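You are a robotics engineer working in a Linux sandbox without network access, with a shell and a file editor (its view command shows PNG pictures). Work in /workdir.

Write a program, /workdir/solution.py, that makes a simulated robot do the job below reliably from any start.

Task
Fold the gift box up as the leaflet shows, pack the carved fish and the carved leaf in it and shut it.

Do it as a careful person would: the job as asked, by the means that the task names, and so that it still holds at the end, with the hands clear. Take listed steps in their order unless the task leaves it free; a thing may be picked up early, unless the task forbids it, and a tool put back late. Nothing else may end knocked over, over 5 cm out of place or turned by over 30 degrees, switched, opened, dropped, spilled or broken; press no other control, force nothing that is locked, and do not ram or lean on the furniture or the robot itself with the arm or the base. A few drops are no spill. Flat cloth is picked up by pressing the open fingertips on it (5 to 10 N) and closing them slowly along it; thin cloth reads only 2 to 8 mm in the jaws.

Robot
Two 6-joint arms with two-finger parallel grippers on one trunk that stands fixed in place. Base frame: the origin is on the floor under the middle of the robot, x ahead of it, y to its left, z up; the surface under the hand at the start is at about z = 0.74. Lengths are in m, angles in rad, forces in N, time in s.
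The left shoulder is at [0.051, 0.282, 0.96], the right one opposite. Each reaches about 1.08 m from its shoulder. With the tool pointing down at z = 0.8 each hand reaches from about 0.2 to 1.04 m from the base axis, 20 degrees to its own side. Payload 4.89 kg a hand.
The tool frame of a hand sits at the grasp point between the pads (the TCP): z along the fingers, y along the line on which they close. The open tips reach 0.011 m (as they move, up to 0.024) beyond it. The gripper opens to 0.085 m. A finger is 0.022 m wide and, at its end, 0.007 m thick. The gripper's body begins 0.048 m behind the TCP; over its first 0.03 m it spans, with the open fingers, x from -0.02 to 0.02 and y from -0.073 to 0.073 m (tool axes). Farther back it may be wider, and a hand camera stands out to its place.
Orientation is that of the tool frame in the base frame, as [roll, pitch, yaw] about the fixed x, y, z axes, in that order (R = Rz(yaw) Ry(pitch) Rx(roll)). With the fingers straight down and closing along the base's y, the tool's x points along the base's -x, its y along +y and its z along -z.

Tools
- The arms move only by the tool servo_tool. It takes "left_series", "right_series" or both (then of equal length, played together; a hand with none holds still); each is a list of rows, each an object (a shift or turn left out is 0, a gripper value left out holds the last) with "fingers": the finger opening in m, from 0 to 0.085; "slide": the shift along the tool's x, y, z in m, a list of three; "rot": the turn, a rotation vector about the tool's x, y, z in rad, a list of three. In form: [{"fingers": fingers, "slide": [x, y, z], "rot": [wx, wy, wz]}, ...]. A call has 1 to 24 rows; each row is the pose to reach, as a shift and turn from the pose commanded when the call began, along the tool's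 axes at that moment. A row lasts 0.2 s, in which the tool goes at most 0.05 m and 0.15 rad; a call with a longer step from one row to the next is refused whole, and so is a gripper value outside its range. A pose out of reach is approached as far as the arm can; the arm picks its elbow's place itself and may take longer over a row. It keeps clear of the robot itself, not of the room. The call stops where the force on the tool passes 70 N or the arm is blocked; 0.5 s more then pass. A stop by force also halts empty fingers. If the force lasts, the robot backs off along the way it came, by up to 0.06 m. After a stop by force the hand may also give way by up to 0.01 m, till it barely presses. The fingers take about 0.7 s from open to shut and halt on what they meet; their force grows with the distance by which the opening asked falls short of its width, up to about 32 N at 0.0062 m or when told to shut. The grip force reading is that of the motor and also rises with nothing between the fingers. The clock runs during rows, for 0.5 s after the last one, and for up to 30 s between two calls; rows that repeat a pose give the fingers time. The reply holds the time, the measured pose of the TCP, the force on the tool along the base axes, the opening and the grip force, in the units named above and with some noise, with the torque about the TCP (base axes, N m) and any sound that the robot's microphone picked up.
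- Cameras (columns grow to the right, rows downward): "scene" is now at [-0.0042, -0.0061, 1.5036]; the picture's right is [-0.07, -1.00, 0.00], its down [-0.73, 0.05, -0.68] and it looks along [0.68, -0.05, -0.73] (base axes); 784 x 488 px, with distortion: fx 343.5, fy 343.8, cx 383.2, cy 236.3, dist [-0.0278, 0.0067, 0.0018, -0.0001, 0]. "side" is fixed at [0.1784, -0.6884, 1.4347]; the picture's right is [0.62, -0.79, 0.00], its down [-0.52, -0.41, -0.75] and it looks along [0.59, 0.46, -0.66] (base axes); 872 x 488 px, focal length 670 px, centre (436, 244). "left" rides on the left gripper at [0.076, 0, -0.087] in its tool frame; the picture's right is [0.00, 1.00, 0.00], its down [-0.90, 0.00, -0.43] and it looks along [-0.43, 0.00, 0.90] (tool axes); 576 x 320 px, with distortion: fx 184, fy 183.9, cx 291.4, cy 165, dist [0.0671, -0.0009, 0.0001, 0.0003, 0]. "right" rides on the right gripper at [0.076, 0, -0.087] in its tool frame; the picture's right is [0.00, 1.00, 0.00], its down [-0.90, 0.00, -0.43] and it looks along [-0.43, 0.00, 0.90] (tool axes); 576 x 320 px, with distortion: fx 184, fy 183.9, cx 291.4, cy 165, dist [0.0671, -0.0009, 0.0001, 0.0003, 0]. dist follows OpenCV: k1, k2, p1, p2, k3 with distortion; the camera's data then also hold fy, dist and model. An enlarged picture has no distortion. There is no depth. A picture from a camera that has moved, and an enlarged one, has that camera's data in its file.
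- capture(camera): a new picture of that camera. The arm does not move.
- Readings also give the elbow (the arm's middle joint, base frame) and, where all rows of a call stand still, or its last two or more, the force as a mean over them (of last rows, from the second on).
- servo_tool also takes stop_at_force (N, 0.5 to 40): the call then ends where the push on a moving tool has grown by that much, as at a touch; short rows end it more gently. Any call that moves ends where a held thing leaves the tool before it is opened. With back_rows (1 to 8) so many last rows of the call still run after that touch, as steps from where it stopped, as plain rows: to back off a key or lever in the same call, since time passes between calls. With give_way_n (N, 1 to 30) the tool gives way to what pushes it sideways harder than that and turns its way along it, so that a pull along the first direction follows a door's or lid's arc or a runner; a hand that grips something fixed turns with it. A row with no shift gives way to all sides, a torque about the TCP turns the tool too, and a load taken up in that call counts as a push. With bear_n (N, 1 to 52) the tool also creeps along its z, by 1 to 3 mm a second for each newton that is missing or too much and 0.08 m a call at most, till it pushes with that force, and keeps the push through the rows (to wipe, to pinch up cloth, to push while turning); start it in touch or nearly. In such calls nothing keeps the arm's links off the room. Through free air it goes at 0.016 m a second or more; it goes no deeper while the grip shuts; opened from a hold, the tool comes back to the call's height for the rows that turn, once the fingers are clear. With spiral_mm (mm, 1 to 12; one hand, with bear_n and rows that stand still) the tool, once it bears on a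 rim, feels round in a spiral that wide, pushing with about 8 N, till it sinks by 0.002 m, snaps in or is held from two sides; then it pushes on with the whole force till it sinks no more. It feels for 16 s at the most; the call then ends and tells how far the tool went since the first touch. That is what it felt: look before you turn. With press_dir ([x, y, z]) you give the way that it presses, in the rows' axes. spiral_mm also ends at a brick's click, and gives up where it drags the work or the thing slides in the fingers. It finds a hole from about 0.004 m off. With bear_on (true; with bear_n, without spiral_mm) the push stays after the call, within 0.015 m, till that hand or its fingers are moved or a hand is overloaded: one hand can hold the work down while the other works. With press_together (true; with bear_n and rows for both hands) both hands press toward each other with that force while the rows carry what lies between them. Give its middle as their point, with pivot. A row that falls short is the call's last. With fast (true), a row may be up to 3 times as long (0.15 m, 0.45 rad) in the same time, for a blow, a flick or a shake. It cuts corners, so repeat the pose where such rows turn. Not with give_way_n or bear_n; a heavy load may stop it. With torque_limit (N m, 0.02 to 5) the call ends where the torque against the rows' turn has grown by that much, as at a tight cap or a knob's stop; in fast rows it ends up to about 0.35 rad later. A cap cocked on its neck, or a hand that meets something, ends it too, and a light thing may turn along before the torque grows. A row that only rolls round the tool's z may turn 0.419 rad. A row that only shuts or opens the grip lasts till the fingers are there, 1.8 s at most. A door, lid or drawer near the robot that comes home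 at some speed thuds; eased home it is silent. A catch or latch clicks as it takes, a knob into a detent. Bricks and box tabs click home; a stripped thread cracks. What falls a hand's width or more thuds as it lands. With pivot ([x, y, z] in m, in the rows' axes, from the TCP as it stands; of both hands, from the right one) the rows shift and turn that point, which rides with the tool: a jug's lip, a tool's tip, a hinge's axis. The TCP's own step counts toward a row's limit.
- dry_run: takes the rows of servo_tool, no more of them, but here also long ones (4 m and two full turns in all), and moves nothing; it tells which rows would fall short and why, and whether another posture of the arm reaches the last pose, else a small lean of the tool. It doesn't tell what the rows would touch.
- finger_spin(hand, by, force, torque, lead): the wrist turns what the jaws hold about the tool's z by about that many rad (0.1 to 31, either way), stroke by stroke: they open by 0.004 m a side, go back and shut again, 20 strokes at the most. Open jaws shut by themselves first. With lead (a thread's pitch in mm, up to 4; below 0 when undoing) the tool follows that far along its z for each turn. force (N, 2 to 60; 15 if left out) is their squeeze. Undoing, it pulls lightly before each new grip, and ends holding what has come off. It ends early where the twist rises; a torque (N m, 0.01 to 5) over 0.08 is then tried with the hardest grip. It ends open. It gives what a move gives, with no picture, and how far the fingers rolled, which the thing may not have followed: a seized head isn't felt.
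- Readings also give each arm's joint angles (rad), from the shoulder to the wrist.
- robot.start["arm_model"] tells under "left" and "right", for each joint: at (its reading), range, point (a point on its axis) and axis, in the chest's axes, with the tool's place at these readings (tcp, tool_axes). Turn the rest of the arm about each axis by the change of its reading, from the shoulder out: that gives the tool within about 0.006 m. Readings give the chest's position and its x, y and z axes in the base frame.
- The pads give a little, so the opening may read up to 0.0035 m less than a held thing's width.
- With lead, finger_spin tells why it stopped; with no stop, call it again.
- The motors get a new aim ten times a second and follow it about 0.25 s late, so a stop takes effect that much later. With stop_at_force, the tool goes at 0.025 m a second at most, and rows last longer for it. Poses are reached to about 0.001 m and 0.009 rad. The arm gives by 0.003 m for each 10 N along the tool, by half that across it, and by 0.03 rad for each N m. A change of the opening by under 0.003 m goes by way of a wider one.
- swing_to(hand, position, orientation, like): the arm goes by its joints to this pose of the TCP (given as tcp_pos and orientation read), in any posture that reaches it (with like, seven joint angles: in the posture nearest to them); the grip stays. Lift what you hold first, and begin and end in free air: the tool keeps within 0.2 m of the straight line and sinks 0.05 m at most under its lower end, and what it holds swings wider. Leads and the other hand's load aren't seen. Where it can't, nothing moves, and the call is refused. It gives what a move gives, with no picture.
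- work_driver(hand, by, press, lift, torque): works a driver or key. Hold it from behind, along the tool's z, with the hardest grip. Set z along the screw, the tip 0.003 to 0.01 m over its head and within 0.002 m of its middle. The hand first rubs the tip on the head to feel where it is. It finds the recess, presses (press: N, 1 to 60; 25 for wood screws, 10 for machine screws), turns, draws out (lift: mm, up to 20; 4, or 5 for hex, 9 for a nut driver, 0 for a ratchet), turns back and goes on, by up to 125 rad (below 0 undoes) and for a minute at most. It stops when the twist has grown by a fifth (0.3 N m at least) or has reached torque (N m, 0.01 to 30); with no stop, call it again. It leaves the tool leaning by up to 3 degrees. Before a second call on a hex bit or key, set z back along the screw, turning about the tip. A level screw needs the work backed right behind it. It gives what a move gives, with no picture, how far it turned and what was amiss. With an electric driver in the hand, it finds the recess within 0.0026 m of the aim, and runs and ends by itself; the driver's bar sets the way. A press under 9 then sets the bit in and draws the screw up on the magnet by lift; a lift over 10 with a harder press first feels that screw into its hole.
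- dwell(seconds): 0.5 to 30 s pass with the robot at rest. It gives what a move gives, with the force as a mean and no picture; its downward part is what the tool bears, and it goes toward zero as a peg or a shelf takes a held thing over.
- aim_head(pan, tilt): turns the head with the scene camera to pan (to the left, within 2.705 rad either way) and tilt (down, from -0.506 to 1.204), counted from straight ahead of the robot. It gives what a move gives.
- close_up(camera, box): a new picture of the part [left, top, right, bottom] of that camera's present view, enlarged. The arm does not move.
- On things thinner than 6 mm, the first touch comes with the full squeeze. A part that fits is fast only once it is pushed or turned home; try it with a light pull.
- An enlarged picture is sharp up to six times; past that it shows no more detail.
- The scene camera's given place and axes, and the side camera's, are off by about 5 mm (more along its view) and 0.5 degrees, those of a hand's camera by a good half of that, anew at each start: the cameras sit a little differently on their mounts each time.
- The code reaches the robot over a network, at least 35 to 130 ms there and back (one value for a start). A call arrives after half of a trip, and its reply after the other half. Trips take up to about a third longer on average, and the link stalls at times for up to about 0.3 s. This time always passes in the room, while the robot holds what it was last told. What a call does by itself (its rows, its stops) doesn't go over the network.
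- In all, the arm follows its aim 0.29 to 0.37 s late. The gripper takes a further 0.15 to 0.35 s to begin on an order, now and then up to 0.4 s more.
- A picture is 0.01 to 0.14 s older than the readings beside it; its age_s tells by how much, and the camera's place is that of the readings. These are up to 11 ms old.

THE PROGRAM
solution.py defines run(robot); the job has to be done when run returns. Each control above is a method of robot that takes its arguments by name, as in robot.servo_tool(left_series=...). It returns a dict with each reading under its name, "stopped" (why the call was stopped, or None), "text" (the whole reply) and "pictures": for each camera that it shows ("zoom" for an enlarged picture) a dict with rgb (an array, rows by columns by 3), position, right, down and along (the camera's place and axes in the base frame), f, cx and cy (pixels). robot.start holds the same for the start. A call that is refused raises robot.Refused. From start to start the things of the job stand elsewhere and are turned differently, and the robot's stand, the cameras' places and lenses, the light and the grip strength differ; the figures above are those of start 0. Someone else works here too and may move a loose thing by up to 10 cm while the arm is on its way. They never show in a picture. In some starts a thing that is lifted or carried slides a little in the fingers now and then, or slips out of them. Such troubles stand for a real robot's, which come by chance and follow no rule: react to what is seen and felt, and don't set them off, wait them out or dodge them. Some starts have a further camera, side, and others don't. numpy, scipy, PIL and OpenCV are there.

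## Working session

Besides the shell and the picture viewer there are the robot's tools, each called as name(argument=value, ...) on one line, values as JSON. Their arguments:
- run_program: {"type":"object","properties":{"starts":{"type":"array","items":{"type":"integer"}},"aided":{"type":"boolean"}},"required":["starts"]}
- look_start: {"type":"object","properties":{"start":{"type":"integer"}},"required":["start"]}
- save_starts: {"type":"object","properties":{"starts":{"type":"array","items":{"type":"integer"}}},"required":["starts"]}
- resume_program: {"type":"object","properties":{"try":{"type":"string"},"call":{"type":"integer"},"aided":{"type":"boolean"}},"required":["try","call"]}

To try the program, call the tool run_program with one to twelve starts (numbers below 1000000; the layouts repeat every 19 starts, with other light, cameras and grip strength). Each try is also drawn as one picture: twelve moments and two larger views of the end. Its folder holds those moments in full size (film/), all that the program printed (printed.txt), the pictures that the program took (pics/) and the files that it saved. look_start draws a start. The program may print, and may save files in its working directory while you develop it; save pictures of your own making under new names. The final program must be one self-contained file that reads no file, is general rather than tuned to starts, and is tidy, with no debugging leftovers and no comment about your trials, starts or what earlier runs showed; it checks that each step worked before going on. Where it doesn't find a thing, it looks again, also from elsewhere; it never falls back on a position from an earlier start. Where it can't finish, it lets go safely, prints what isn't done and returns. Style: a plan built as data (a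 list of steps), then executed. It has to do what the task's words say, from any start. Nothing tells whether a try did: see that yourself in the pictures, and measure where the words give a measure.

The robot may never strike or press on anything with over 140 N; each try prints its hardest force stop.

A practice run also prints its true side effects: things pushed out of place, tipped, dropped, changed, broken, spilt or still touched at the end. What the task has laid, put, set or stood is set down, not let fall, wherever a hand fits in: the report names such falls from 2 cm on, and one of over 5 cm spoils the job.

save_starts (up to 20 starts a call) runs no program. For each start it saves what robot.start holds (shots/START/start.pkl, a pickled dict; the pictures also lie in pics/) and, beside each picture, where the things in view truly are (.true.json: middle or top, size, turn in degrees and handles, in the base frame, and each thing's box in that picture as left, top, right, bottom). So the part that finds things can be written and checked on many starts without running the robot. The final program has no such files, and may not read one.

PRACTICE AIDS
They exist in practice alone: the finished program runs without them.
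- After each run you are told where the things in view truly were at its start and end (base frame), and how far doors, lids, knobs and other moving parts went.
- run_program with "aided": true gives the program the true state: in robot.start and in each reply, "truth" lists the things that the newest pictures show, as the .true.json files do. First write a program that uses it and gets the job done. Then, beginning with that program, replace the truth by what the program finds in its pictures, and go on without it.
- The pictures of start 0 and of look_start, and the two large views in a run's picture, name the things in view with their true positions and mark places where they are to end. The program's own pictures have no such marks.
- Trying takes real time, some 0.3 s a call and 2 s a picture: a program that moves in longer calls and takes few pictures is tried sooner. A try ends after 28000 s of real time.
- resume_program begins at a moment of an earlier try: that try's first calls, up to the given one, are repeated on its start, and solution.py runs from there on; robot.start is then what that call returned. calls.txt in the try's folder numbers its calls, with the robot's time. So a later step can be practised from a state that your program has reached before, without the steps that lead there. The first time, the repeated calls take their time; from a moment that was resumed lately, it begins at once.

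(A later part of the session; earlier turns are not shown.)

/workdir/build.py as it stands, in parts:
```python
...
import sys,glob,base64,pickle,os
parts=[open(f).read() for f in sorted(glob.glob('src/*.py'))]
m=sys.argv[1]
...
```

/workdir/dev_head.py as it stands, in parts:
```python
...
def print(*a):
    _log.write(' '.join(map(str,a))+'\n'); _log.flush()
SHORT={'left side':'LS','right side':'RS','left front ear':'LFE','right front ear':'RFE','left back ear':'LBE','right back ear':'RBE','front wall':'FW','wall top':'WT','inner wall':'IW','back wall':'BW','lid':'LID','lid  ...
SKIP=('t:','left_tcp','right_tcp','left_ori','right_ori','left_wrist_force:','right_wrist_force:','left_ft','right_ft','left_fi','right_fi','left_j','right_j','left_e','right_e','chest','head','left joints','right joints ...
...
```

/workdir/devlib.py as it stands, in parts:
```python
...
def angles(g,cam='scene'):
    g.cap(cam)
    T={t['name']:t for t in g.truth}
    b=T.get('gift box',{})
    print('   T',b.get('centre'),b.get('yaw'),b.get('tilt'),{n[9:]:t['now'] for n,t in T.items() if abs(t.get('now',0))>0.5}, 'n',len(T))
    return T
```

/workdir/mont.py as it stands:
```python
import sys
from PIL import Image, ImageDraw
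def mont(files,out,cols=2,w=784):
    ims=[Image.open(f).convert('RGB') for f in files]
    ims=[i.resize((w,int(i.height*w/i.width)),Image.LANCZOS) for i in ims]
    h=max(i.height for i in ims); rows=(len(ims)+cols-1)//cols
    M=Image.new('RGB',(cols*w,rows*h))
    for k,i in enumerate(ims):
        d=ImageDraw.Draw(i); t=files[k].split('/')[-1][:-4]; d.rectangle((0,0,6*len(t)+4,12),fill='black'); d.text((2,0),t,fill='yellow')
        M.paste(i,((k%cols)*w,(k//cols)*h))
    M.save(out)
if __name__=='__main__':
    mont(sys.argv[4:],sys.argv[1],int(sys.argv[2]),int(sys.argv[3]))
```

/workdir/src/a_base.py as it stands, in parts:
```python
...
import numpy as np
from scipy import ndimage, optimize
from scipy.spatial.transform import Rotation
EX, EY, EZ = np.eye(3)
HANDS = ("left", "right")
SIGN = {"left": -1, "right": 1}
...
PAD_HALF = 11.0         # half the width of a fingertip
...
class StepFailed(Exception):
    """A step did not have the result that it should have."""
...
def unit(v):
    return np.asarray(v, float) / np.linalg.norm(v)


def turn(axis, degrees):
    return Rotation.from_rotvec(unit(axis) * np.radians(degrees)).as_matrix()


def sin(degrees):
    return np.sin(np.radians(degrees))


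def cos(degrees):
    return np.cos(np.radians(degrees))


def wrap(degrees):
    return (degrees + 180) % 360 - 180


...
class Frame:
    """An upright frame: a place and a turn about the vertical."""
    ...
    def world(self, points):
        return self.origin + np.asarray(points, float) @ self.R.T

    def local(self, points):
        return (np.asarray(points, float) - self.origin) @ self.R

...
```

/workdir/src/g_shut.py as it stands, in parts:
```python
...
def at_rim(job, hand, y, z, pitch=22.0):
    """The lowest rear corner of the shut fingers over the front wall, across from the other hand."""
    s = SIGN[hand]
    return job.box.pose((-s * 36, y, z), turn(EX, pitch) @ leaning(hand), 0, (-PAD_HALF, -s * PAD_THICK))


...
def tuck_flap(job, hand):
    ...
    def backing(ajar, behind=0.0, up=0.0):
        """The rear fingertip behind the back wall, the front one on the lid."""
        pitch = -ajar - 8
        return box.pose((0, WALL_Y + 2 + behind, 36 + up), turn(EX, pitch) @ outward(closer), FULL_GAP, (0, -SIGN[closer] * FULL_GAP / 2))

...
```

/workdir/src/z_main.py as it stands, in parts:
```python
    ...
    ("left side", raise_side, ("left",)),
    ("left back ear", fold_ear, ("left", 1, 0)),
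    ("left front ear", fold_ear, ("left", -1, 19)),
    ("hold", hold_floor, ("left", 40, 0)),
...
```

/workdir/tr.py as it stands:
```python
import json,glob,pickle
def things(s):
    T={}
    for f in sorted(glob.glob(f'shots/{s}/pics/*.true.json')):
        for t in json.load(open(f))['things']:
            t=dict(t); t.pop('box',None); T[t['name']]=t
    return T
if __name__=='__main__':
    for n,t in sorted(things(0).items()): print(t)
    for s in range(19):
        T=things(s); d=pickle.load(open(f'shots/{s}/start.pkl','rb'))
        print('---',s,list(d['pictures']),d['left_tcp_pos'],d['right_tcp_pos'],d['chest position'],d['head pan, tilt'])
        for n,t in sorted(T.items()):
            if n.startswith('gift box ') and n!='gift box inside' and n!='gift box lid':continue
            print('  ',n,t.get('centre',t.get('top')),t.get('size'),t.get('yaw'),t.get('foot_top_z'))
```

```bash
cd /workdir
cat > src/b_see.py <<'E'
# ---------------------------------------------------------------- the shape of the box

TABLE_Z = 740.0
CARD, MID = 3.0, 1.5    # thickness of the card and height of its creases
SIDE_X, WALL_Y, EAR_Y, WING_X, BLANK_X = 86.5, 66.5, 63.3, 82.3, 131.8
WALL, LID = 45.0, 123.0

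Panel = namedtuple("Panel", "parent way outline")       # the outline begins on the crease


def strip(y0, x0, y1, x1):
    return [(x0, y0), (x1, y1), (-x1, y1), (-x0, y0)]


PANELS = {
    "floor": Panel(None, EY, strip(-WALL_Y, SIDE_X, WALL_Y, SIDE_X)),
    "front wall": Panel("floor", -EY, strip(-WALL_Y, 88, -111.6, 88)),
    "wall top": Panel("front wall", -EY, strip(-111.6, 84, -118.4, 84)),
    "inner wall": Panel("wall top", -EY, strip(-118.4, 81.5, -161.6, 81.5)),
    "back wall": Panel("floor", EY, strip(WALL_Y, SIDE_X, 111.5, SIDE_X)),
    "lid": Panel("back wall", EY, strip(111.5, WING_X, 234.5, WING_X)),
    "flap": Panel("lid", EY, strip(234.5, 77, 271.5, 65.5)),
}
for side, s in SIGN.items():
    for name, parent, way, outline in (
            ("side", "floor", s * EX, [(SIDE_X, -EAR_Y), (BLANK_X, -EAR_Y), (BLANK_X, EAR_Y), (SIDE_X, EAR_Y)]),
            ("front ear", side + " side", -EY, [(90, -EAR_Y), (130, -EAR_Y), (130, -101), (120, -121.3), (90, -121.3)]),
            ("back ear", side + " side", EY, [(90, EAR_Y), (130, EAR_Y), (130, 96), (120, 115), (90, 115)]),
            ("tab", "inner wall", -EY, [(31, -161.6), (31, -164.6), (65, -164.6), (65, -161.6)]),
            ("wing", "lid", s * EX, [(WING_X, 118.5), (97, 125), (107, 137.5), (119.3, 159), (119.3, 214), (WING_X, 228)])):
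        PANELS[f"{side} {name}"] = Panel(parent, way, [(s * x, y) for x, y in outline])


def slabs(folds):
    """The corners of every panel in the box frame when the creases are bent by these angles."""
    result = []
    for name, panel in PANELS.items():
        corners = np.array([(x, y, z) for x, y in panel.outline for z in (0, CARD)], float)
        while name:
            parent, way, outline = PANELS[name]
            pivot = (*outline[0], MID)
            corners = (corners - pivot) @ turn(np.cross(way, EZ), folds.get(name, 0)).T + pivot
            name = parent
        result.append(corners)
    return result


def painted(shape, point_sets):
    """A mask of the convex hulls of these sets of (column, row) points."""
    mask = np.zeros(shape, np.uint8)
    for points in point_sets:
        cv2.fillConvexPoly(mask, cv2.convexHull(np.round(16 * points).astype(np.int32)), 1, shift=4)
    return mask


def sampled(image, pixels):
    return ndimage.map_coordinates(image.astype(np.float32), [pixels[..., 1], pixels[..., 0]], order=1)


# ---------------------------------------------------------------- seeing

MOUNT_DOUBT = {"scene": (4, 4, 6, 0.4, 0.4, 0.4), "left": (2, 2, 3, 0.2, 0.2, 0.2), "right": (2, 2, 3, 0.2, 0.2, 0.2)}


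class View:
    """A picture. Its hues, red and blue, are in per cent against green and counted from the table's."""

    def __init__(self, eyes, camera, picture):
        self.eyes, self.camera, self.picture = eyes, camera, picture
        logs = 100 * np.log(cv2.GaussianBlur(picture["rgb"].astype(np.float32), (0, 0), 0.8) + 4)
        hues = np.dstack([logs[..., 0] - logs[..., 1], logs[..., 2] - logs[..., 1], logs[..., 1]])
        green = (hues[..., 0] < -13) & (hues[..., 1] < -2) & (hues[..., 2] > 400)
        if green.mean() > 0.03:
            eyes.table_hues[camera] = np.median(hues[green], axis=0)
        self.red, self.blue, self.light = np.moveaxis(hues - eyes.table_hues[camera], 2, 0)
        lit = self.light > -110
        self.table = lit & (self.red < 11) & (abs(self.blue) < 9)
        self.card = lit & (self.red > 25) & (self.red < 55) & (self.blue < -8) & (self.blue > -30)
        self.shape = self.red.shape

    def project(self, points, mount=None):
        """Pixels of these points; mount is the shift and turn by which the camera is off its given place."""
        lens, mount = self.picture, self.eyes.mounts[self.camera] if mount is None else mount
        seen = (points - 1000 * np.array(lens["position"])) @ np.array([lens["right"], lens["down"], lens["along"]]).T
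        seen = (seen - mount[:3]) @ Rotation.from_rotvec(mount[3:], degrees=True).as_matrix()
        x, y = (np.clip(seen[..., i] / np.maximum(seen[..., 2], 1), -3, 3) for i in (0, 1))
        k1, k2, p1, p2, k3 = lens.get("dist", np.zeros(5))
        r2 = x * x + y * y
        radial = 1 + r2 * (k1 + r2 * (k2 + r2 * k3))
        u = x * radial + 2 * p1 * x * y + p2 * (r2 + 2 * x * x)
        v = y * radial + 2 * p2 * x * y + p1 * (r2 + 2 * y * y)
        return np.stack([lens["cx"] + lens["f"] * u, lens["cy"] + lens.get("fy", lens["f"]) * v], -1) - 0.5

    def outline(self, box, folds):
        """Points of the box that lie on its silhouette, and the way out of it in the picture."""
        panels = slabs(folds)
        pixels = [self.project(box.world(corners)) for corners in panels]
        points, normals = [], []
        for corners, at in zip(panels, pixels):
            hull = cv2.convexHull(at.astype(np.float32), returnPoints=False)[:, 0]
            for a, b in zip(hull, np.roll(hull, -1)):
                count = int(np.linalg.norm(corners[b] - corners[a]) / 5)
                if count > 1 and np.linalg.norm(at[b] - at[a]) > 4:
                    points += list(np.linspace(corners[a], corners[b], count + 1)[1:-1])
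                    normals += [unit((at[b] - at[a])[::-1] * (1, -1))] * (count - 1)
        points, normals = np.array(points), np.array(normals)
        free = sampled(1 - painted(self.shape, pixels), self.project(box.world(points)) + 4 * normals) > 0.9
        return points[free], normals[free]

    def edges(self, box, folds, reach):
        """Silhouette points, their normals and the pixels within reach at which card gives way to table."""
        points, normals = self.outline(box, folds)
        steps = np.arange(-reach - 3, reach + 4)
        pixels = self.project(box.world(points))
        lines = pixels[:, None] + steps[:, None] * normals[:, None]
        hue = sampled(self.red, lines) - 18.5
        crossing = ((hue[:, 2:-3] > 0) & (hue[:, 3:-2] <= 0)
                    & (sampled(self.card, lines[:, :-5]) > 0.5) & (sampled(self.table, lines[:, 5:]) > 0.5))
        found = np.flatnonzero(crossing.any(axis=1))
        nearest = np.where(crossing, abs(steps[2:-3] + 0.5), np.inf).argmin(axis=1)[found] + 2
        before, after = hue[found, nearest], hue[found, nearest + 1]
        offset = steps[nearest] + before / (before - after)
        return points[found], normals[found], pixels[found] + offset[:, None] * normals[found]

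    def agreement(self, box, folds):
        """Pixels of card less pixels of table within the silhouette."""
        inside = painted(self.shape, [self.project(box.world(corners)) for corners in slabs(folds)]) > 0
        return int(self.card[inside].sum()) - int(self.table[inside].sum())


class Chart:
    """A square grid on a level plane; its columns run along the base's x and its rows along y."""

    def __init__(self, middle, radius, cell):
        self.cell, self.corner = cell, np.asarray(middle, float) - (radius, radius, 0)
        steps = np.arange(0, 2 * radius + cell / 2, cell)
        self.points = self.corner + np.dstack([*np.meshgrid(steps, steps), np.zeros((len(steps),) * 2)])

    def of(self, view, image):
        return sampled(image, view.project(self.points))

    def read(self, values, points):
        return sampled(values, (points - self.corner)[..., :2] / self.cell)

    def match(self, values, pattern, yaws, border):
        """The frame at which pattern(yaw), a list of convex pieces, best covers the positive values."""
        best = (-np.inf, None)
        for yaw in yaws:
            pieces = [piece[:, :2] / self.cell for piece in pattern(yaw)]
            half = int(max(abs(piece).max() for piece in pieces)) + border + 1
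            inside = painted((2 * half + 1,) * 2, [piece + half for piece in pieces])
            stencil = 2.0 * inside - ndimage.binary_dilation(inside, iterations=border)
            scores = cv2.filter2D(values, -1, stencil / abs(stencil).sum(), borderType=cv2.BORDER_CONSTANT)
            if scores.max() > best[0]:
                best = scores.max(), Frame(self.points.reshape(-1, 3)[scores.argmax()], yaw)
        return best


class Eyes:
    """Takes the pictures, fits the box to them and learns how the cameras sit on their mounts."""

    def __init__(self, robot):
        self.robot = robot
        self.mounts = {camera: np.zeros(6) for camera in MOUNT_DOUBT}
        self.table_hues = {camera: np.array([-22.0, -11.0, 490.0]) for camera in MOUNT_DOUBT}
        self.overview = None

    def look(self, camera):
        view = View(self, camera, self.robot.capture(camera=camera)["pictures"][camera])
        if camera == "scene":
            self.overview = view
        return view

    def close_up(self, points):
        """An enlarged picture from the head that takes in these points."""
        whole = self.overview or self.look("scene")
        pixels, size = whole.project(np.asarray(points, float)), np.array(whole.shape[::-1])
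        half = size * np.clip((np.ptp(pixels, axis=0) / size).max(), 1 / 6, 1) / 2
        middle = np.clip((pixels.min(axis=0) + pixels.max(axis=0)) / 2, half, size - half)
        reply = self.robot.close_up(camera="scene", box=[*map(float, middle - half), *map(float, middle + half)])
        return View(self, "scene", reply["pictures"]["zoom"])

    def search(self, view, folds, near, radius, yaws):
        """Where the box roughly is, by its silhouette as the camera casts it on the table; and how surely."""
        eye = 1000 * np.array(view.picture["position"]) - near

        def cast(yaw):
            turned = [corners @ turn(EZ, yaw).T for corners in slabs(folds)]
            return [eye + (corners - eye) * eye[2] / (eye[2] - corners[:, 2:]) for corners in turned]
        chart = Chart(near, radius, 4)
        return chart.match(chart.of(view, view.card) - chart.of(view, view.table), cast, yaws, 5)

    def fit(self, views, box, folds, reaches=(16, 8, 4, 3)):
        """Fit the box to its edges in the views; give it with the length of edge, in mm, that fits in each.

        Views from several cameras also tell how these sit on their mounts.
        """
        cameras = sorted({view.camera for view in views})
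        doubt = {camera: np.array(MOUNT_DOUBT[camera]) for camera in cameras} if len(cameras) > 1 else {}

        def unpack(values):
            mounts = {camera: doubt[camera] * row for camera, row in zip(doubt, values[3:].reshape(-1, 6))}
            return Frame((values[0], values[1], TABLE_Z), values[2]), mounts

        def misses(values):
            frame, mounts = unpack(values)
            return [((view.project(frame.world(points), mounts.get(view.camera)) - pixels) * normals).sum(axis=1)
                    for view, (points, normals, pixels) in zip(views, edges)]

        def costs(values, scale):
            miss = np.concatenate(misses(values))
            return np.concatenate([miss / np.sqrt(1 + (miss / scale) ** 2) ** 0.9, (values[:3] - guess) / 30, 2 * values[3:]])
        guess = np.array([*box.origin[:2], box.yaw])
        values = np.concatenate([guess] + [self.mounts[camera] / doubt[camera] for camera in doubt])
        for reach in reaches:
            edges = [view.edges(box, folds, reach) for view in views]
            values = optimize.least_squares(costs, values, args=(reach / 3,), max_nfev=25).x
            box, mounts = unpack(values)
            self.mounts.update(mounts)
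        return box, [5 * int((abs(miss) < 1.5).sum()) for miss in misses(values)]


E
cat > lib.py <<'E'
import glob,pickle,json,time
exec(''.join(open(f).read() for f in sorted(glob.glob('src/*.py'))))
from tr import things
np.set_printoptions(precision=1,suppress=True,linewidth=200)
def load(f):
    p=json.load(open(f[:-4]+'.json')); p['rgb']=cv2.imread(f)[:,:,::-1].copy(); return p
def start(s): return pickle.load(open(f'shots/{s}/start.pkl','rb'))
def tbox(s):
    t=things(s)['gift box']; return Frame((1000*t['centre'][0],1000*t['centre'][1],740),t['yaw'])
def draw(view,box,folds,k=2):
    im=cv2.resize(view.picture['rgb'][:,:,::-1],None,fx=k,fy=k,interpolation=cv2.INTER_CUBIC)
    P,N=view.outline(box,folds)
    for u in view.project(box.world(P)): cv2.circle(im,tuple(np.round(16*((u+.5)*k-.5)).astype(int).tolist()),16,(0,0,255),-1,cv2.LINE_AA,4)
    for u in view.edges(box,folds,3)[2]: cv2.circle(im,tuple(np.round(16*((u+.5)*k-.5)).astype(int).tolist()),12,(255,0,0),-1,cv2.LINE_AA,4)
    return im
E
cat > t1.py <<'E'
from lib import *
for s in range(19):
    d=start(s); e=Eyes(None); t0=time.time()
    v=[View(e,c,d['pictures'][c]) for c in ('scene','left','right')]
    sc,b=e.search(v[0],{},np.array([720,-100,740.]),500,range(0,360,5)); T=tbox(s); t1=time.time()
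    b1,n1=e.fit(v[:1],b,{},(6,3,2))
    b2,n2=e.fit(v,b1,{})
    print(s,'%.2f'%sc,*[f'{T.local(x.origin)[:2]} {wrap(x.yaw-T.yaw):.1f}' for x in (b,b1,b2)],n1,n2,'%.1f %.1f'%(t1-t0,time.time()-t1))
e=Eyes(None); T=tbox(13)
vs=[View(e,c,load(f'runs/003_start13/pics/{n}.png')) for c,n in (('scene','000_scene'),('right','002_right'),('right','003_zoom'),('right','005_right'),('right','006_zoom'),('right','009_right'),('right','010_zoom'))]
b,n=e.fit(vs,T,{}); print(T.local(b.origin),b.yaw-T.yaw,n,e.mounts)
for i in (1,2,3,4): cv2.imwrite(f'pics/v{i}.png',draw(vs[i],b,{}))
E
python3 t1.py && python3 mont.py pics/a.png 2 1000 pics/v[1234].png
```

```text
Traceback (most recent call last):
  File "/workdir/t1.py", line 1, in <module>
    from lib import *
  File "/workdir/lib.py", line 2, in <module>
    exec(''.join(open(f).read() for f in sorted(glob.glob('src/*.py'))))
    ~~~~^^^^^^^^^^^^^^^^^^^^^^^^^^^^^^^^^^^^^^^^^^^^^^^^^^^^^^^^^^^^^^^^
  File "<string>", line 794, in <module>
NameError: name 'true_box' is not defined
```

View /workdir/pics/a.png

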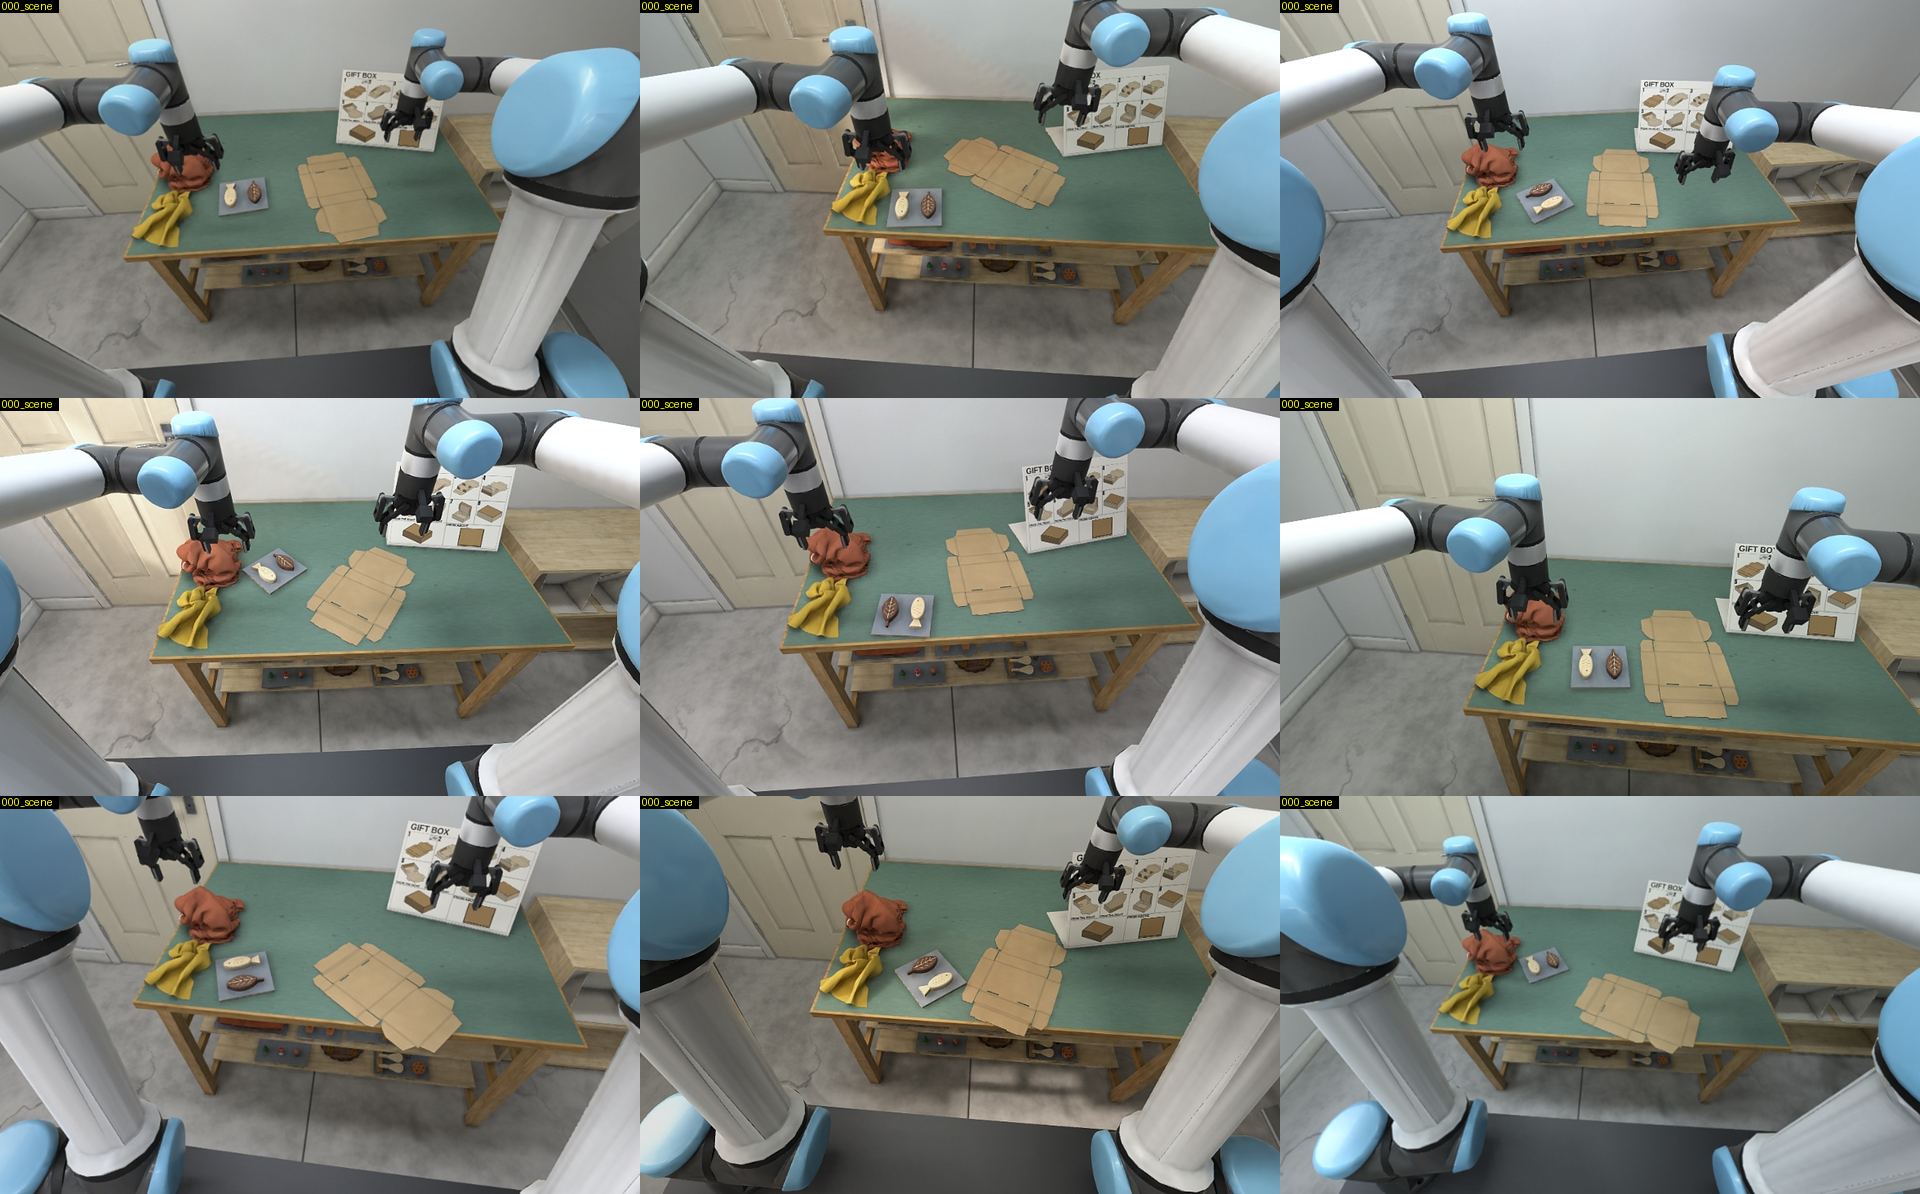

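```bash
cd /workdir && rm pics/a.png; sed -i '1a true_box=note=lambda *a,**k:0' lib.py && python3 t1.py && python3 mont.py pics/a.png 2 900 pics/v[1234].png
```

```text
0 0.91 [-5.5  3.9] 1.0 [-4.7  3.1] -0.2 [-2.4  0.9] -0.2 [955] [1015, 645, 865] 0.6 0.4
1 0.93 [ 8.6 -0.7] 1.0 [ 8.2 -1.3] 0.8 [-5.1  1.2] 0.3 [1125] [1155, 860, 1040] 0.6 0.4
2 0.91 [ 7.7 10.2] -2.0 [8.4 4.6] 0.1 [ 1.4 -1.8] -0.1 [1080] [1105, 940, 940] 0.6 0.3
3 0.90 [1.3 6.6] 0.0 [2.  8.2] 0.3 [-2.8 -2.3] 0.4 [870] [870, 730, 790] 0.7 0.3
4 0.94 [ 4.4 12.9] 0.0 [3.8 9.3] -0.3 [-1.3  0.1] 0.0 [1135] [1140, 1150, 1120] 0.7 0.4
5 0.90 [15.1  5.3] -2.0 [14.2  7.6] -0.9 [ 1.6 -2.9] -0.3 [920] [955, 580, 935] 0.7 0.4
6 0.92 [ -1.8 -11.9] 1.0 [ -2.2 -14.4] -0.0 [ 0.3 -4.4] -0.1 [1135] [1130, 810, 1025] 0.7 0.4
7 0.88 [5.6 7. ] -2.0 [8.9 9.1] -0.2 [-1.1 -0.1] -0.1 [735] [860, 640, 710] 0.7 0.3
8 0.93 [11.6  4.8] -1.0 [10.4  3.2] -0.1 [-1.4 -3. ] 0.2 [1020] [1115, 790, 985] 0.5 0.3
9 0.93 [-8.  13.5] -1.0 [-6.  12.1] 0.1 [ 0.8 -2.8] 0.1 [1110] [1135, 795, 1020] 0.5 0.3
10 0.93 [ 4.  -0.9] -1.0 [3.1 0.1] -0.3 [-2.3 -0.5] -0.4 [1130] [1135, 690, 990] 0.5 0.3
11 0.91 [-1.2 -2.9] 2.0 [-2.9 -5.2] -0.4 [-0.6 -3.5] -0.5 [1155] [1155, 880, 1005] 0.6 0.3
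12 0.87 [-10.5  -6.2] 0.0 [-13.6  -7.4] -0.3 [0. 1.] -0.2 [610] [865, 605, 895] 0.7 0.4
13 0.89 [-0.1  3.2] 0.0 [-1.8  3.8] -0.9 [-0.8 -1.3] -0.4 [615] [850, 600, 700] 0.7 0.4
14 0.87 [ 2.6 11.9] 2.0 [ 1.7 13.4] -0.1 [-0.4  2. ] 0.2 [830] [880, 875, 780] 0.7 0.5
15 0.91 [ 5.7 12.8] -3.0 [5.1 6.5] -0.8 [-0.8 -3.1] -0.4 [685] [1135, 595, 1005] 0.7 0.4
16 0.87 [-11.3 -12.1] 2.0 [-11.7 -15. ] 0.1 [-0.9 -4.3] -0.3 [895] [920, 585, 820] 0.7 0.4
17 0.85 [0.9 0.4] 2.0 [-1.3 -1.4] 0.3 [ 1.4 -1.4] 0.3 [890] [895, 375, 920] 0.7 0.4
18 0.89 [-0.1 -9.1] -2.0 [  1.3 -11.4] -0.5 [-3.2 -2.9] 0.1 [1125] [1135, 825, 1010] 0.7 0.3
[-0.3  0.6  0. ] -0.282183875226508 [845, 190, 205, 495, 285, 680, 460] {'scene': array([ 1.7, -0.2, 10.7, -0.1, -0. , -0.3]), 'left': array([0., 0., 0., 0., 0., 0.]), 'right': array([ 0.1, -0.9,  2.2,  0. ,  0. , -0.1])}
```

View /workdir/pics/a.png

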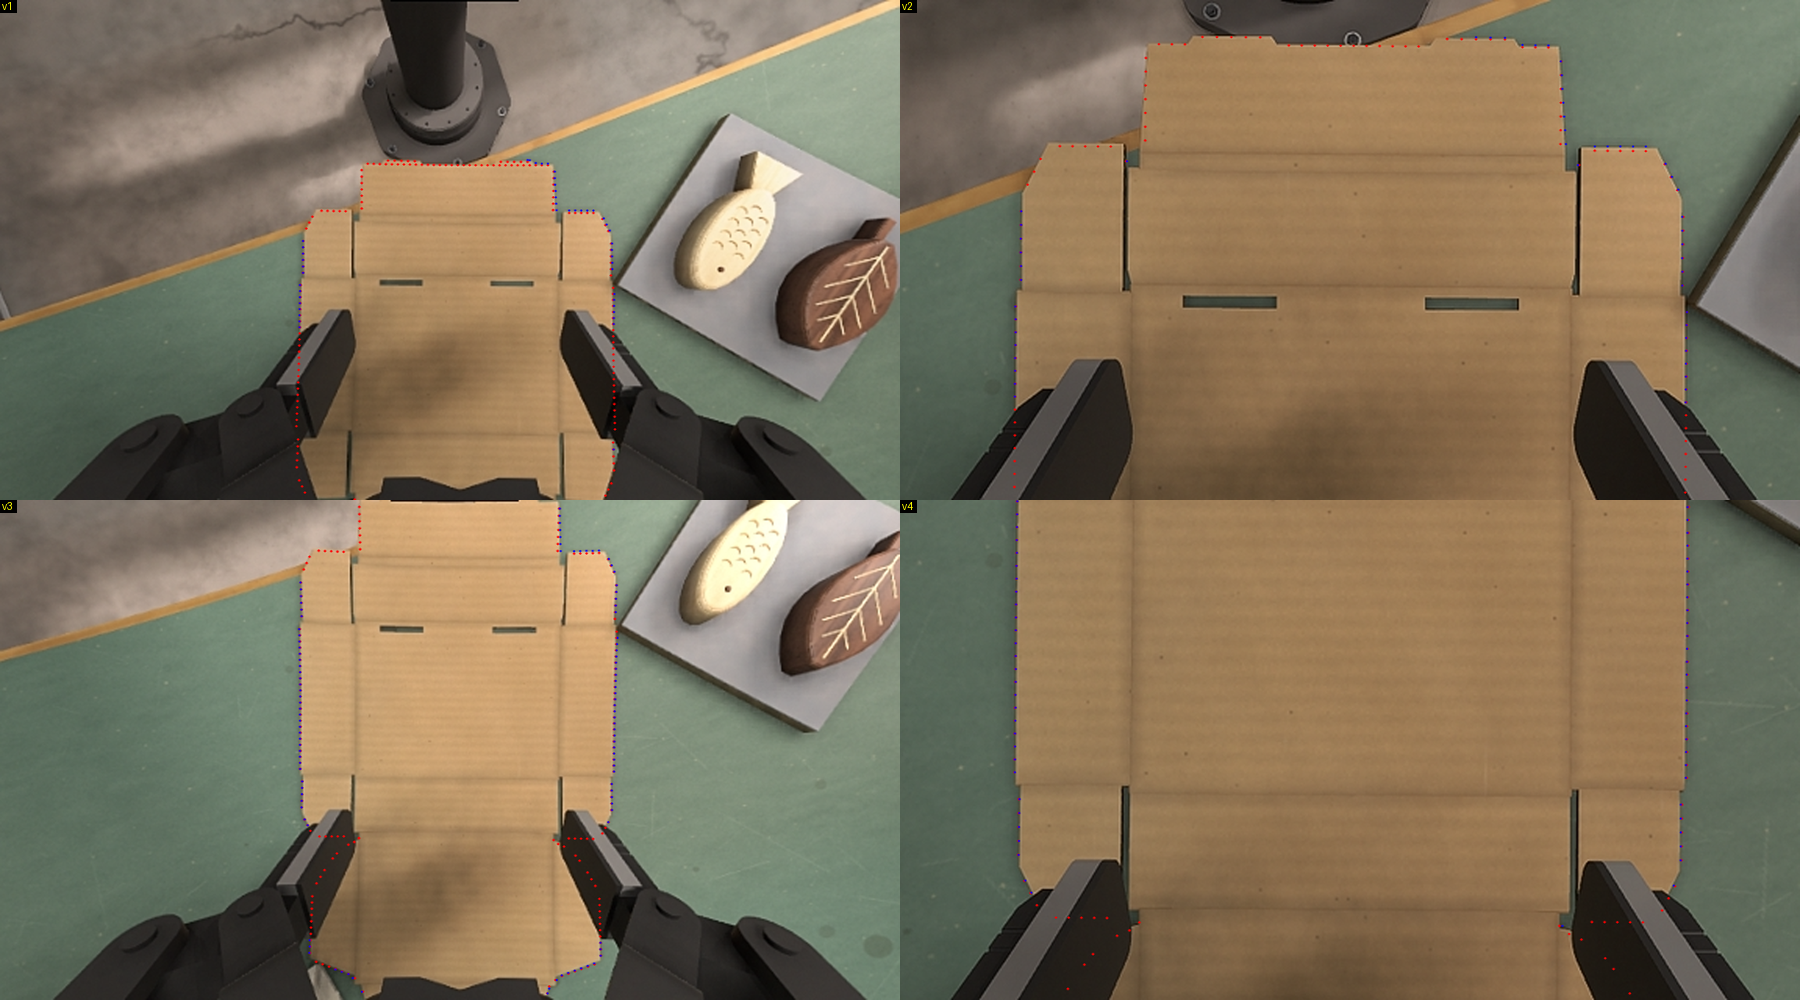

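```bash
cd /workdir && cat > src/c_place.py <<'E'
# ---------------------------------------------------------------- bringing the blank to the table's edge

SHOULDER = {"left": np.array([60.0, 420.0]), "right": np.array([60.0, -420.0])}
REACH = 880.0           # from the shoulder, with the fingers pointing down
TABLE_RIM = 12.0        # bare wood between the table's edge and its green top
OVERHANG_Y = 92.0       # from the table's edge to the middle of the box while it is folded
CAGE_GAP = 50.0


class Table:
    """The table as the head sees it: a frame on its near edge, and the room around the things on it."""

    def __init__(self, view, box):
        self.chart = chart = Chart((750, 0, TABLE_Z), 600, 4)
        green = ndimage.binary_opening(chart.of(view, view.table) > 0.5, iterations=2)
        rows = np.flatnonzero(green.sum(axis=1) > 30)
        if len(rows) < 50:
            raise StepFailed("the table is not seen")
        edge = chart.points[rows, green[rows].argmax(axis=1)]
        slope, offset = stats.siegelslopes(edge[:, 0], edge[:, 1])
        self.frame = Frame((offset - chart.cell / 2 - TABLE_RIM, 0, TABLE_Z), -90 - np.degrees(np.arctan(slope)))
        blank = painted(green.shape, [(box.world(corners) - chart.corner)[:, :2] / chart.cell for corners in slabs({})])
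        taken = ~green & ~ndimage.binary_dilation(blank) & (self.frame.local(chart.points)[..., 1] > TABLE_RIM + 6)
        taken = ndimage.binary_opening(taken, np.ones((4, 4)))
        labels = ndimage.label(taken)[0]
        large = taken & (np.bincount(labels.ravel())[labels] * chart.cell ** 2 > 50000)     # and so perhaps tall
        self.room, self.headroom = (chart.cell * (ndimage.distance_transform_edt(~mask) - ndimage.distance_transform_edt(mask))
                                    for mask in (taken, large))

    def route(self, box):
        """Frames through which the blank slides, clear of all else, to where it is best folded."""
        step = np.array([10.0, 10.0, 5.0])
        first = np.array([-100, OVERHANG_Y - 50, -180])
        x, y, twist = first[:, None, None, None] + step[:, None, None, None] * np.indices((56, 42, 72))

        def at(u, v):
            return self.frame.world(np.stack([x + u * cos(twist) - v * sin(twist), y + u * sin(twist) + v * cos(twist), 0 * x], -1))

        def lack(values, spots, wanted):
            return np.maximum(wanted - np.min([self.chart.read(values, at(*spot)) for spot in spots], axis=0), 0)
        half = [(30, -165), (81, -162), (122, -120), (132, -80), (150, -35), (150, 0), (150, 35), (132, 65), (130, 98),
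                (122, 130), (119, 165), (119, 214), (92, 245), (66, 272), (22, 272)]
        hands = [(-BLANK_X - PAD_HALF, 0), (BLANK_X + PAD_HALF, 0)]
        facing = np.where(cos(twist) > 0, 1, -1)
        faults = [lack(self.room, half + [(-u, v) for u, v in half], 24), lack(self.headroom, hands, 115),
                  np.maximum(60 - (y + 55 * cos(twist)), 0), np.maximum(150 * abs(sin(twist)) + 15 - y, 0)]
        faults += [np.maximum(np.linalg.norm(at(SIGN[hand] * facing * 150, 0)[..., :2] - SHOULDER[hand], axis=-1) - REACH, 0)
                   for hand in HANDS]
        toll = 0.2 + sum((fault / 6) ** 2 for fault in faults)

        fingers = [(s * u, v) for s in (-1, 1) for u, v in ((190, -80), (160, -30), (160, 20), (190, 80), (190, 115), (160, 160), (160, 230))]
        wrists = [(s * u, v) for s in (-1, 1) for u, v in ((230, 0), (230, 75), (130, 200))]
        unease = abs(x - 30) / 4 + (lack(self.room, fingers, 8) / 1.5) ** 2 + (lack(self.headroom, wrists, 70) / 6) ** 2
        way = np.where((abs(y - OVERHANG_Y) < 1) & (abs(twist) < 1), unease, np.inf)
        toll[[0, -1]] = toll[:, [0, -1]] = np.inf
        offsets = np.indices((3, 3, 3)).reshape(3, -1).T - 1
        lengths = np.linalg.norm(offsets, axis=1)
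        for _ in range(90):
            way = np.minimum(way, toll + ndimage.grey_erosion(way, structure=-lengths.reshape(3, 3, 3), mode="wrap"))

        start = (np.array([*self.frame.local(box.origin)[:2], wrap(box.yaw - self.frame.yaw)]) - first) / step
        nodes = [np.clip(np.round(start).astype(int), (1, 1, 0), np.array(way.shape) - (2, 2, 0))]
        while True:
            here = tuple(nodes[-1] % way.shape)
            onward = way[tuple(((nodes[-1] + offsets) % way.shape).T)] + lengths + toll[here]
            if onward.min() > way[here] + 1e-6:
                break
            nodes.append(nodes[-1] + offsets[onward.argmin()])
        path = ndimage.uniform_filter1d(np.array([start] * 3 + nodes[1:] + nodes[-1:] * 3), 5, axis=0, mode="nearest")
        return [Frame(self.frame.world((u, v, 0)), self.frame.yaw + angle) for u, v, angle in first + step * path]


E
sed -i 's/from scipy import ndimage, optimize/from scipy import ndimage, optimize, stats/' src/a_base.py
cat > t2.py <<'E'
from lib import *
import sys
R={}
for s in range(19):
    d=start(s); e=Eyes(None)
    v=[View(e,c,d['pictures'][c]) for c in ('scene','left','right')]
    sc,b=e.search(v[0],{},np.array([720,-100,740.]),500,range(0,360,5))
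    b,n=e.fit(v,b,{}); t0=time.time()
    tb=Table(v[0],b); r=tb.route(b); c=tb.chart
    print(s,tb.frame.origin[0].round(),round(tb.frame.yaw,1),'goal',r[-1].origin[:2],len(r),round(r[-1].yaw-r[0].yaw),'%.1fs'%(time.time()-t0))
    im=np.dstack([c.of(v[0],v[0].picture['rgb'][...,i]) for i in (2,1,0)]).astype(np.uint8)
    im[tb.room<0]=im[tb.room<0]//2+np.uint8((0,0,60)); im[tb.headroom<0]+=np.uint8((60,0,60))
    for i,f in list(enumerate(r))[::-4]:
        P=np.concatenate([(f.world(k)-c.corner)[:,:2]/4 for k in slabs({})]); cv2.polylines(im,[cv2.convexHull(P.astype(np.int32))],1,(255,255,255) if i==len(r)-1 else (0,0,0))
    cv2.imwrite(f'pics/m{s:02d}.png',im.transpose(1,0,2)[::-1,::-1][30:270]); R[s]=([(f.origin,f.yaw) for f in r],tb.room,tb.headroom)
pickle.dump(R,open('routes.pkl','wb'))
E
python3 t2.py && python3 mont.py pics/a.png 5 380 pics/m??.png
```

```text
0 480.0 -90.0 goal [572. -90.] 40 171 2.0s
1 528.0 -90.0 goal [ 620. -210.] 25 -59 1.9s
2 532.0 -90.0 goal [ 624. -180.] 16 8 1.9s
3 480.0 -90.0 goal [ 572. -210.] 11 15 1.9s
4 432.0 -90.0 goal [ 524. -170.] 17 35 1.2s
5 528.0 -90.0 goal [ 620. -150.] 13 23 1.9s
6 528.0 -90.0 goal [ 620. -190.] 22 -4 2.0s
7 432.0 -90.4 goal [ 523.  -100.6] 12 -12 1.9s
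8 528.0 -90.0 goal [ 620. -140.] 21 -6 1.9s
9 528.0 -90.0 goal [ 620. -220.] 24 4 1.9s
10 480.0 -90.0 goal [572. -60.] 21 -26 1.6s
11 476.0 -90.0 goal [ 568. -240.] 16 -3 1.3s
12 528.0 -90.0 goal [620. -90.] 32 130 1.3s
13 431.0 -90.4 goal [ 521.7 -230.6] 16 20 1.3s
14 480.0 -90.0 goal [572. -80.] 12 -3 1.6s
15 528.0 -90.0 goal [ 620. -120.] 22 -28 1.2s
16 528.0 -90.0 goal [ 620. -160.] 13 -18 1.3s
17 432.0 -90.0 goal [524. -40.] 29 112 1.2s
18 529.0 -90.6 goal [620.8 -31. ] 17 -8 1.3s
```

View /workdir/pics/a.png

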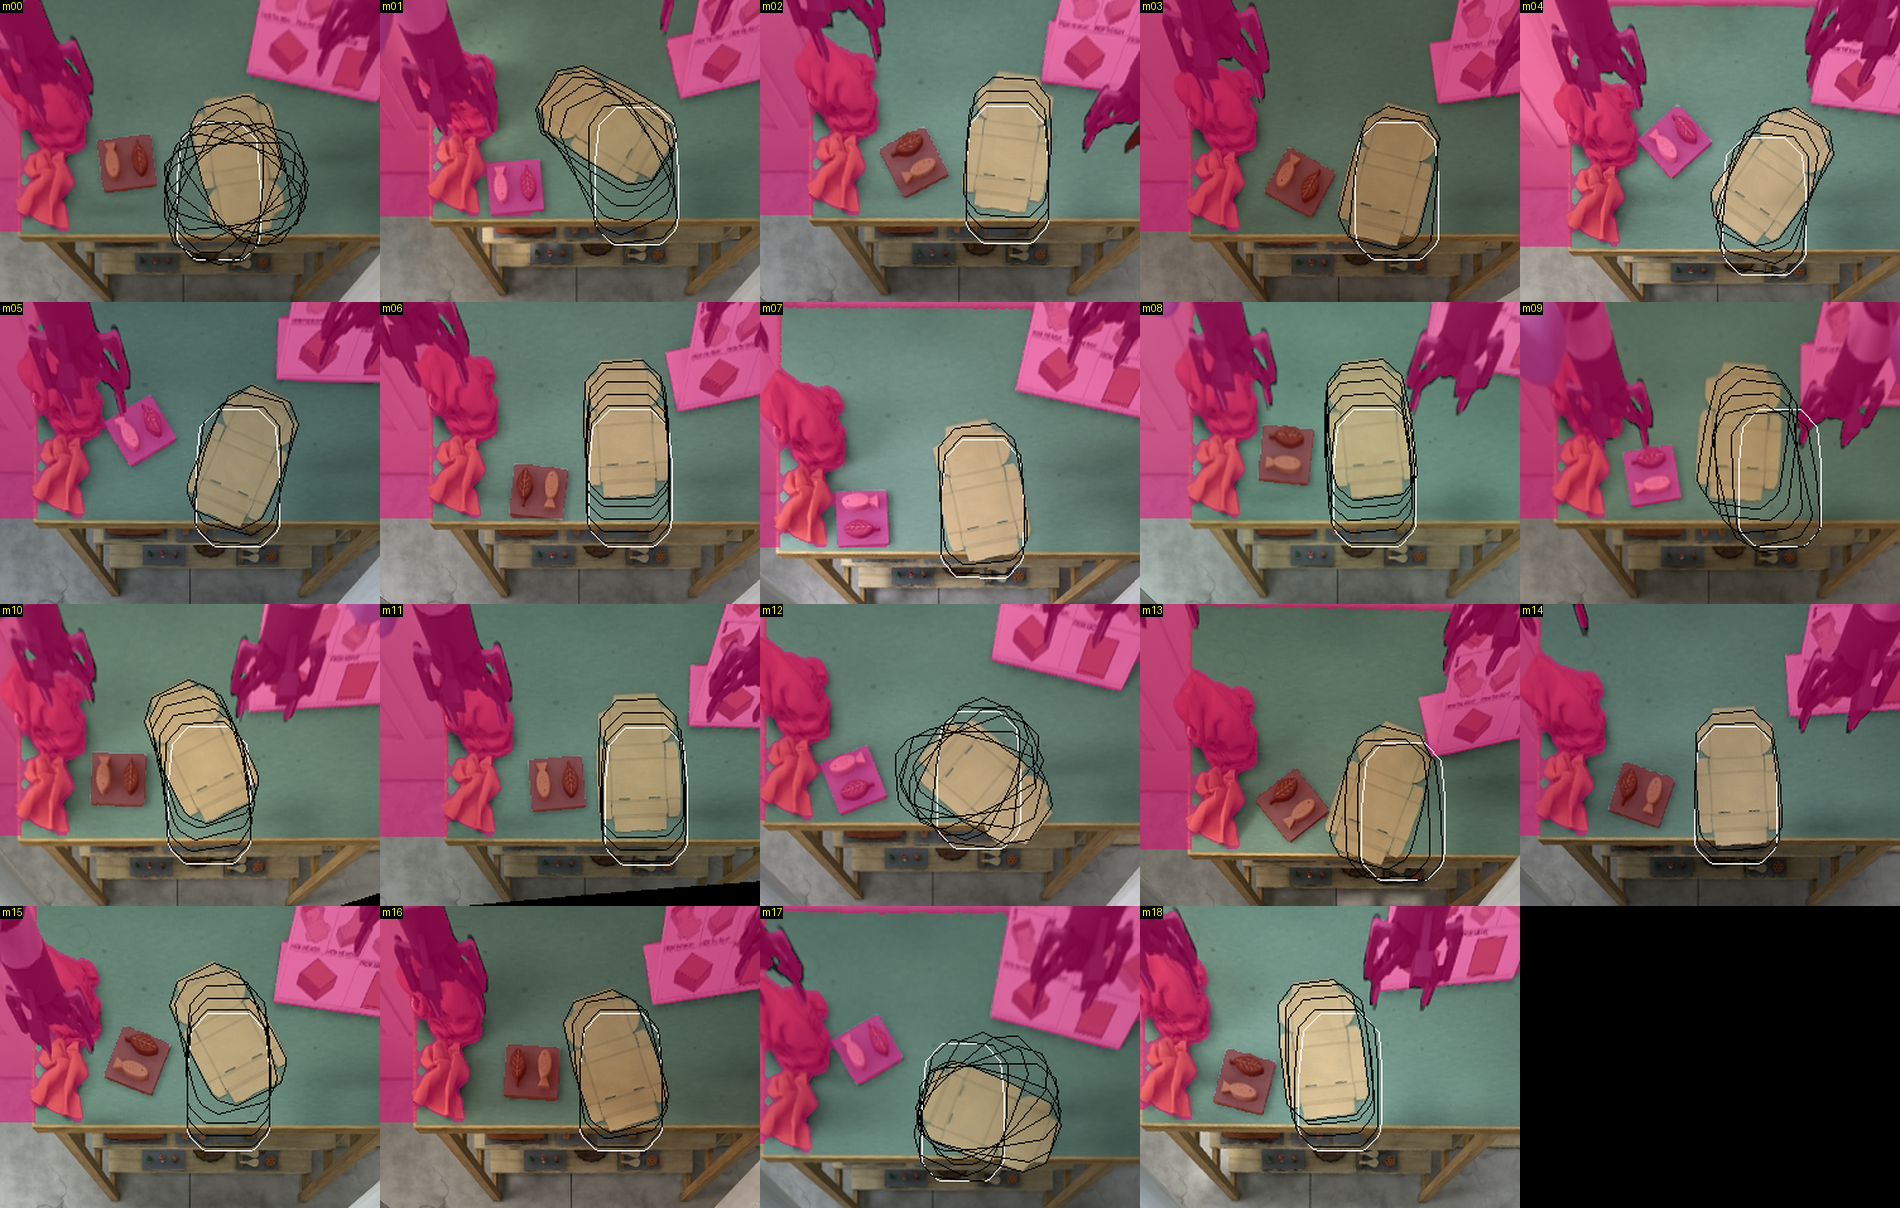

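```bash
cd /workdir && cat > t3.py <<'E'
from lib import *
e=Eyes(None); out=[]
for c,n in (('left','176_zoom'),('left','181_left'),('left','191_left')):
    v=View(e,c,load(f'runs/032_start18/pics/{n}.png'))
    cm=lambda a,lo,hi: cv2.applyColorMap(np.clip((a-lo)*255/(hi-lo),0,255).astype(np.uint8),cv2.COLORMAP_JET)
    out.append(np.hstack([v.picture['rgb'][...,::-1],cm(v.red-v.blue,20,70),cm(v.red+v.blue,0,50)]))
    if n=='176_zoom':
        row=[]
        for p in ((627,278),(709,258)):
            f=Frame((*p,759),-104); X,Y=np.meshgrid(np.arange(-72,72,1/6),np.arange(-35,35,1/6)); uv=v.project(f.world(np.dstack([X,Y,0*X]))).astype(np.float32)
            im=cv2.remap(v.picture['rgb'][...,::-1],uv[...,0],uv[...,1],cv2.INTER_CUBIC); im[30::60,::4]=0; im[::4,12::60]=0; im[210]=im[:,432]=(0,0,255); row.append(im)
cv2.imwrite('pics/a.png',np.vstack(out+[np.hstack(row)]))
E
python3 t3.py
```

```text
(no output)
```

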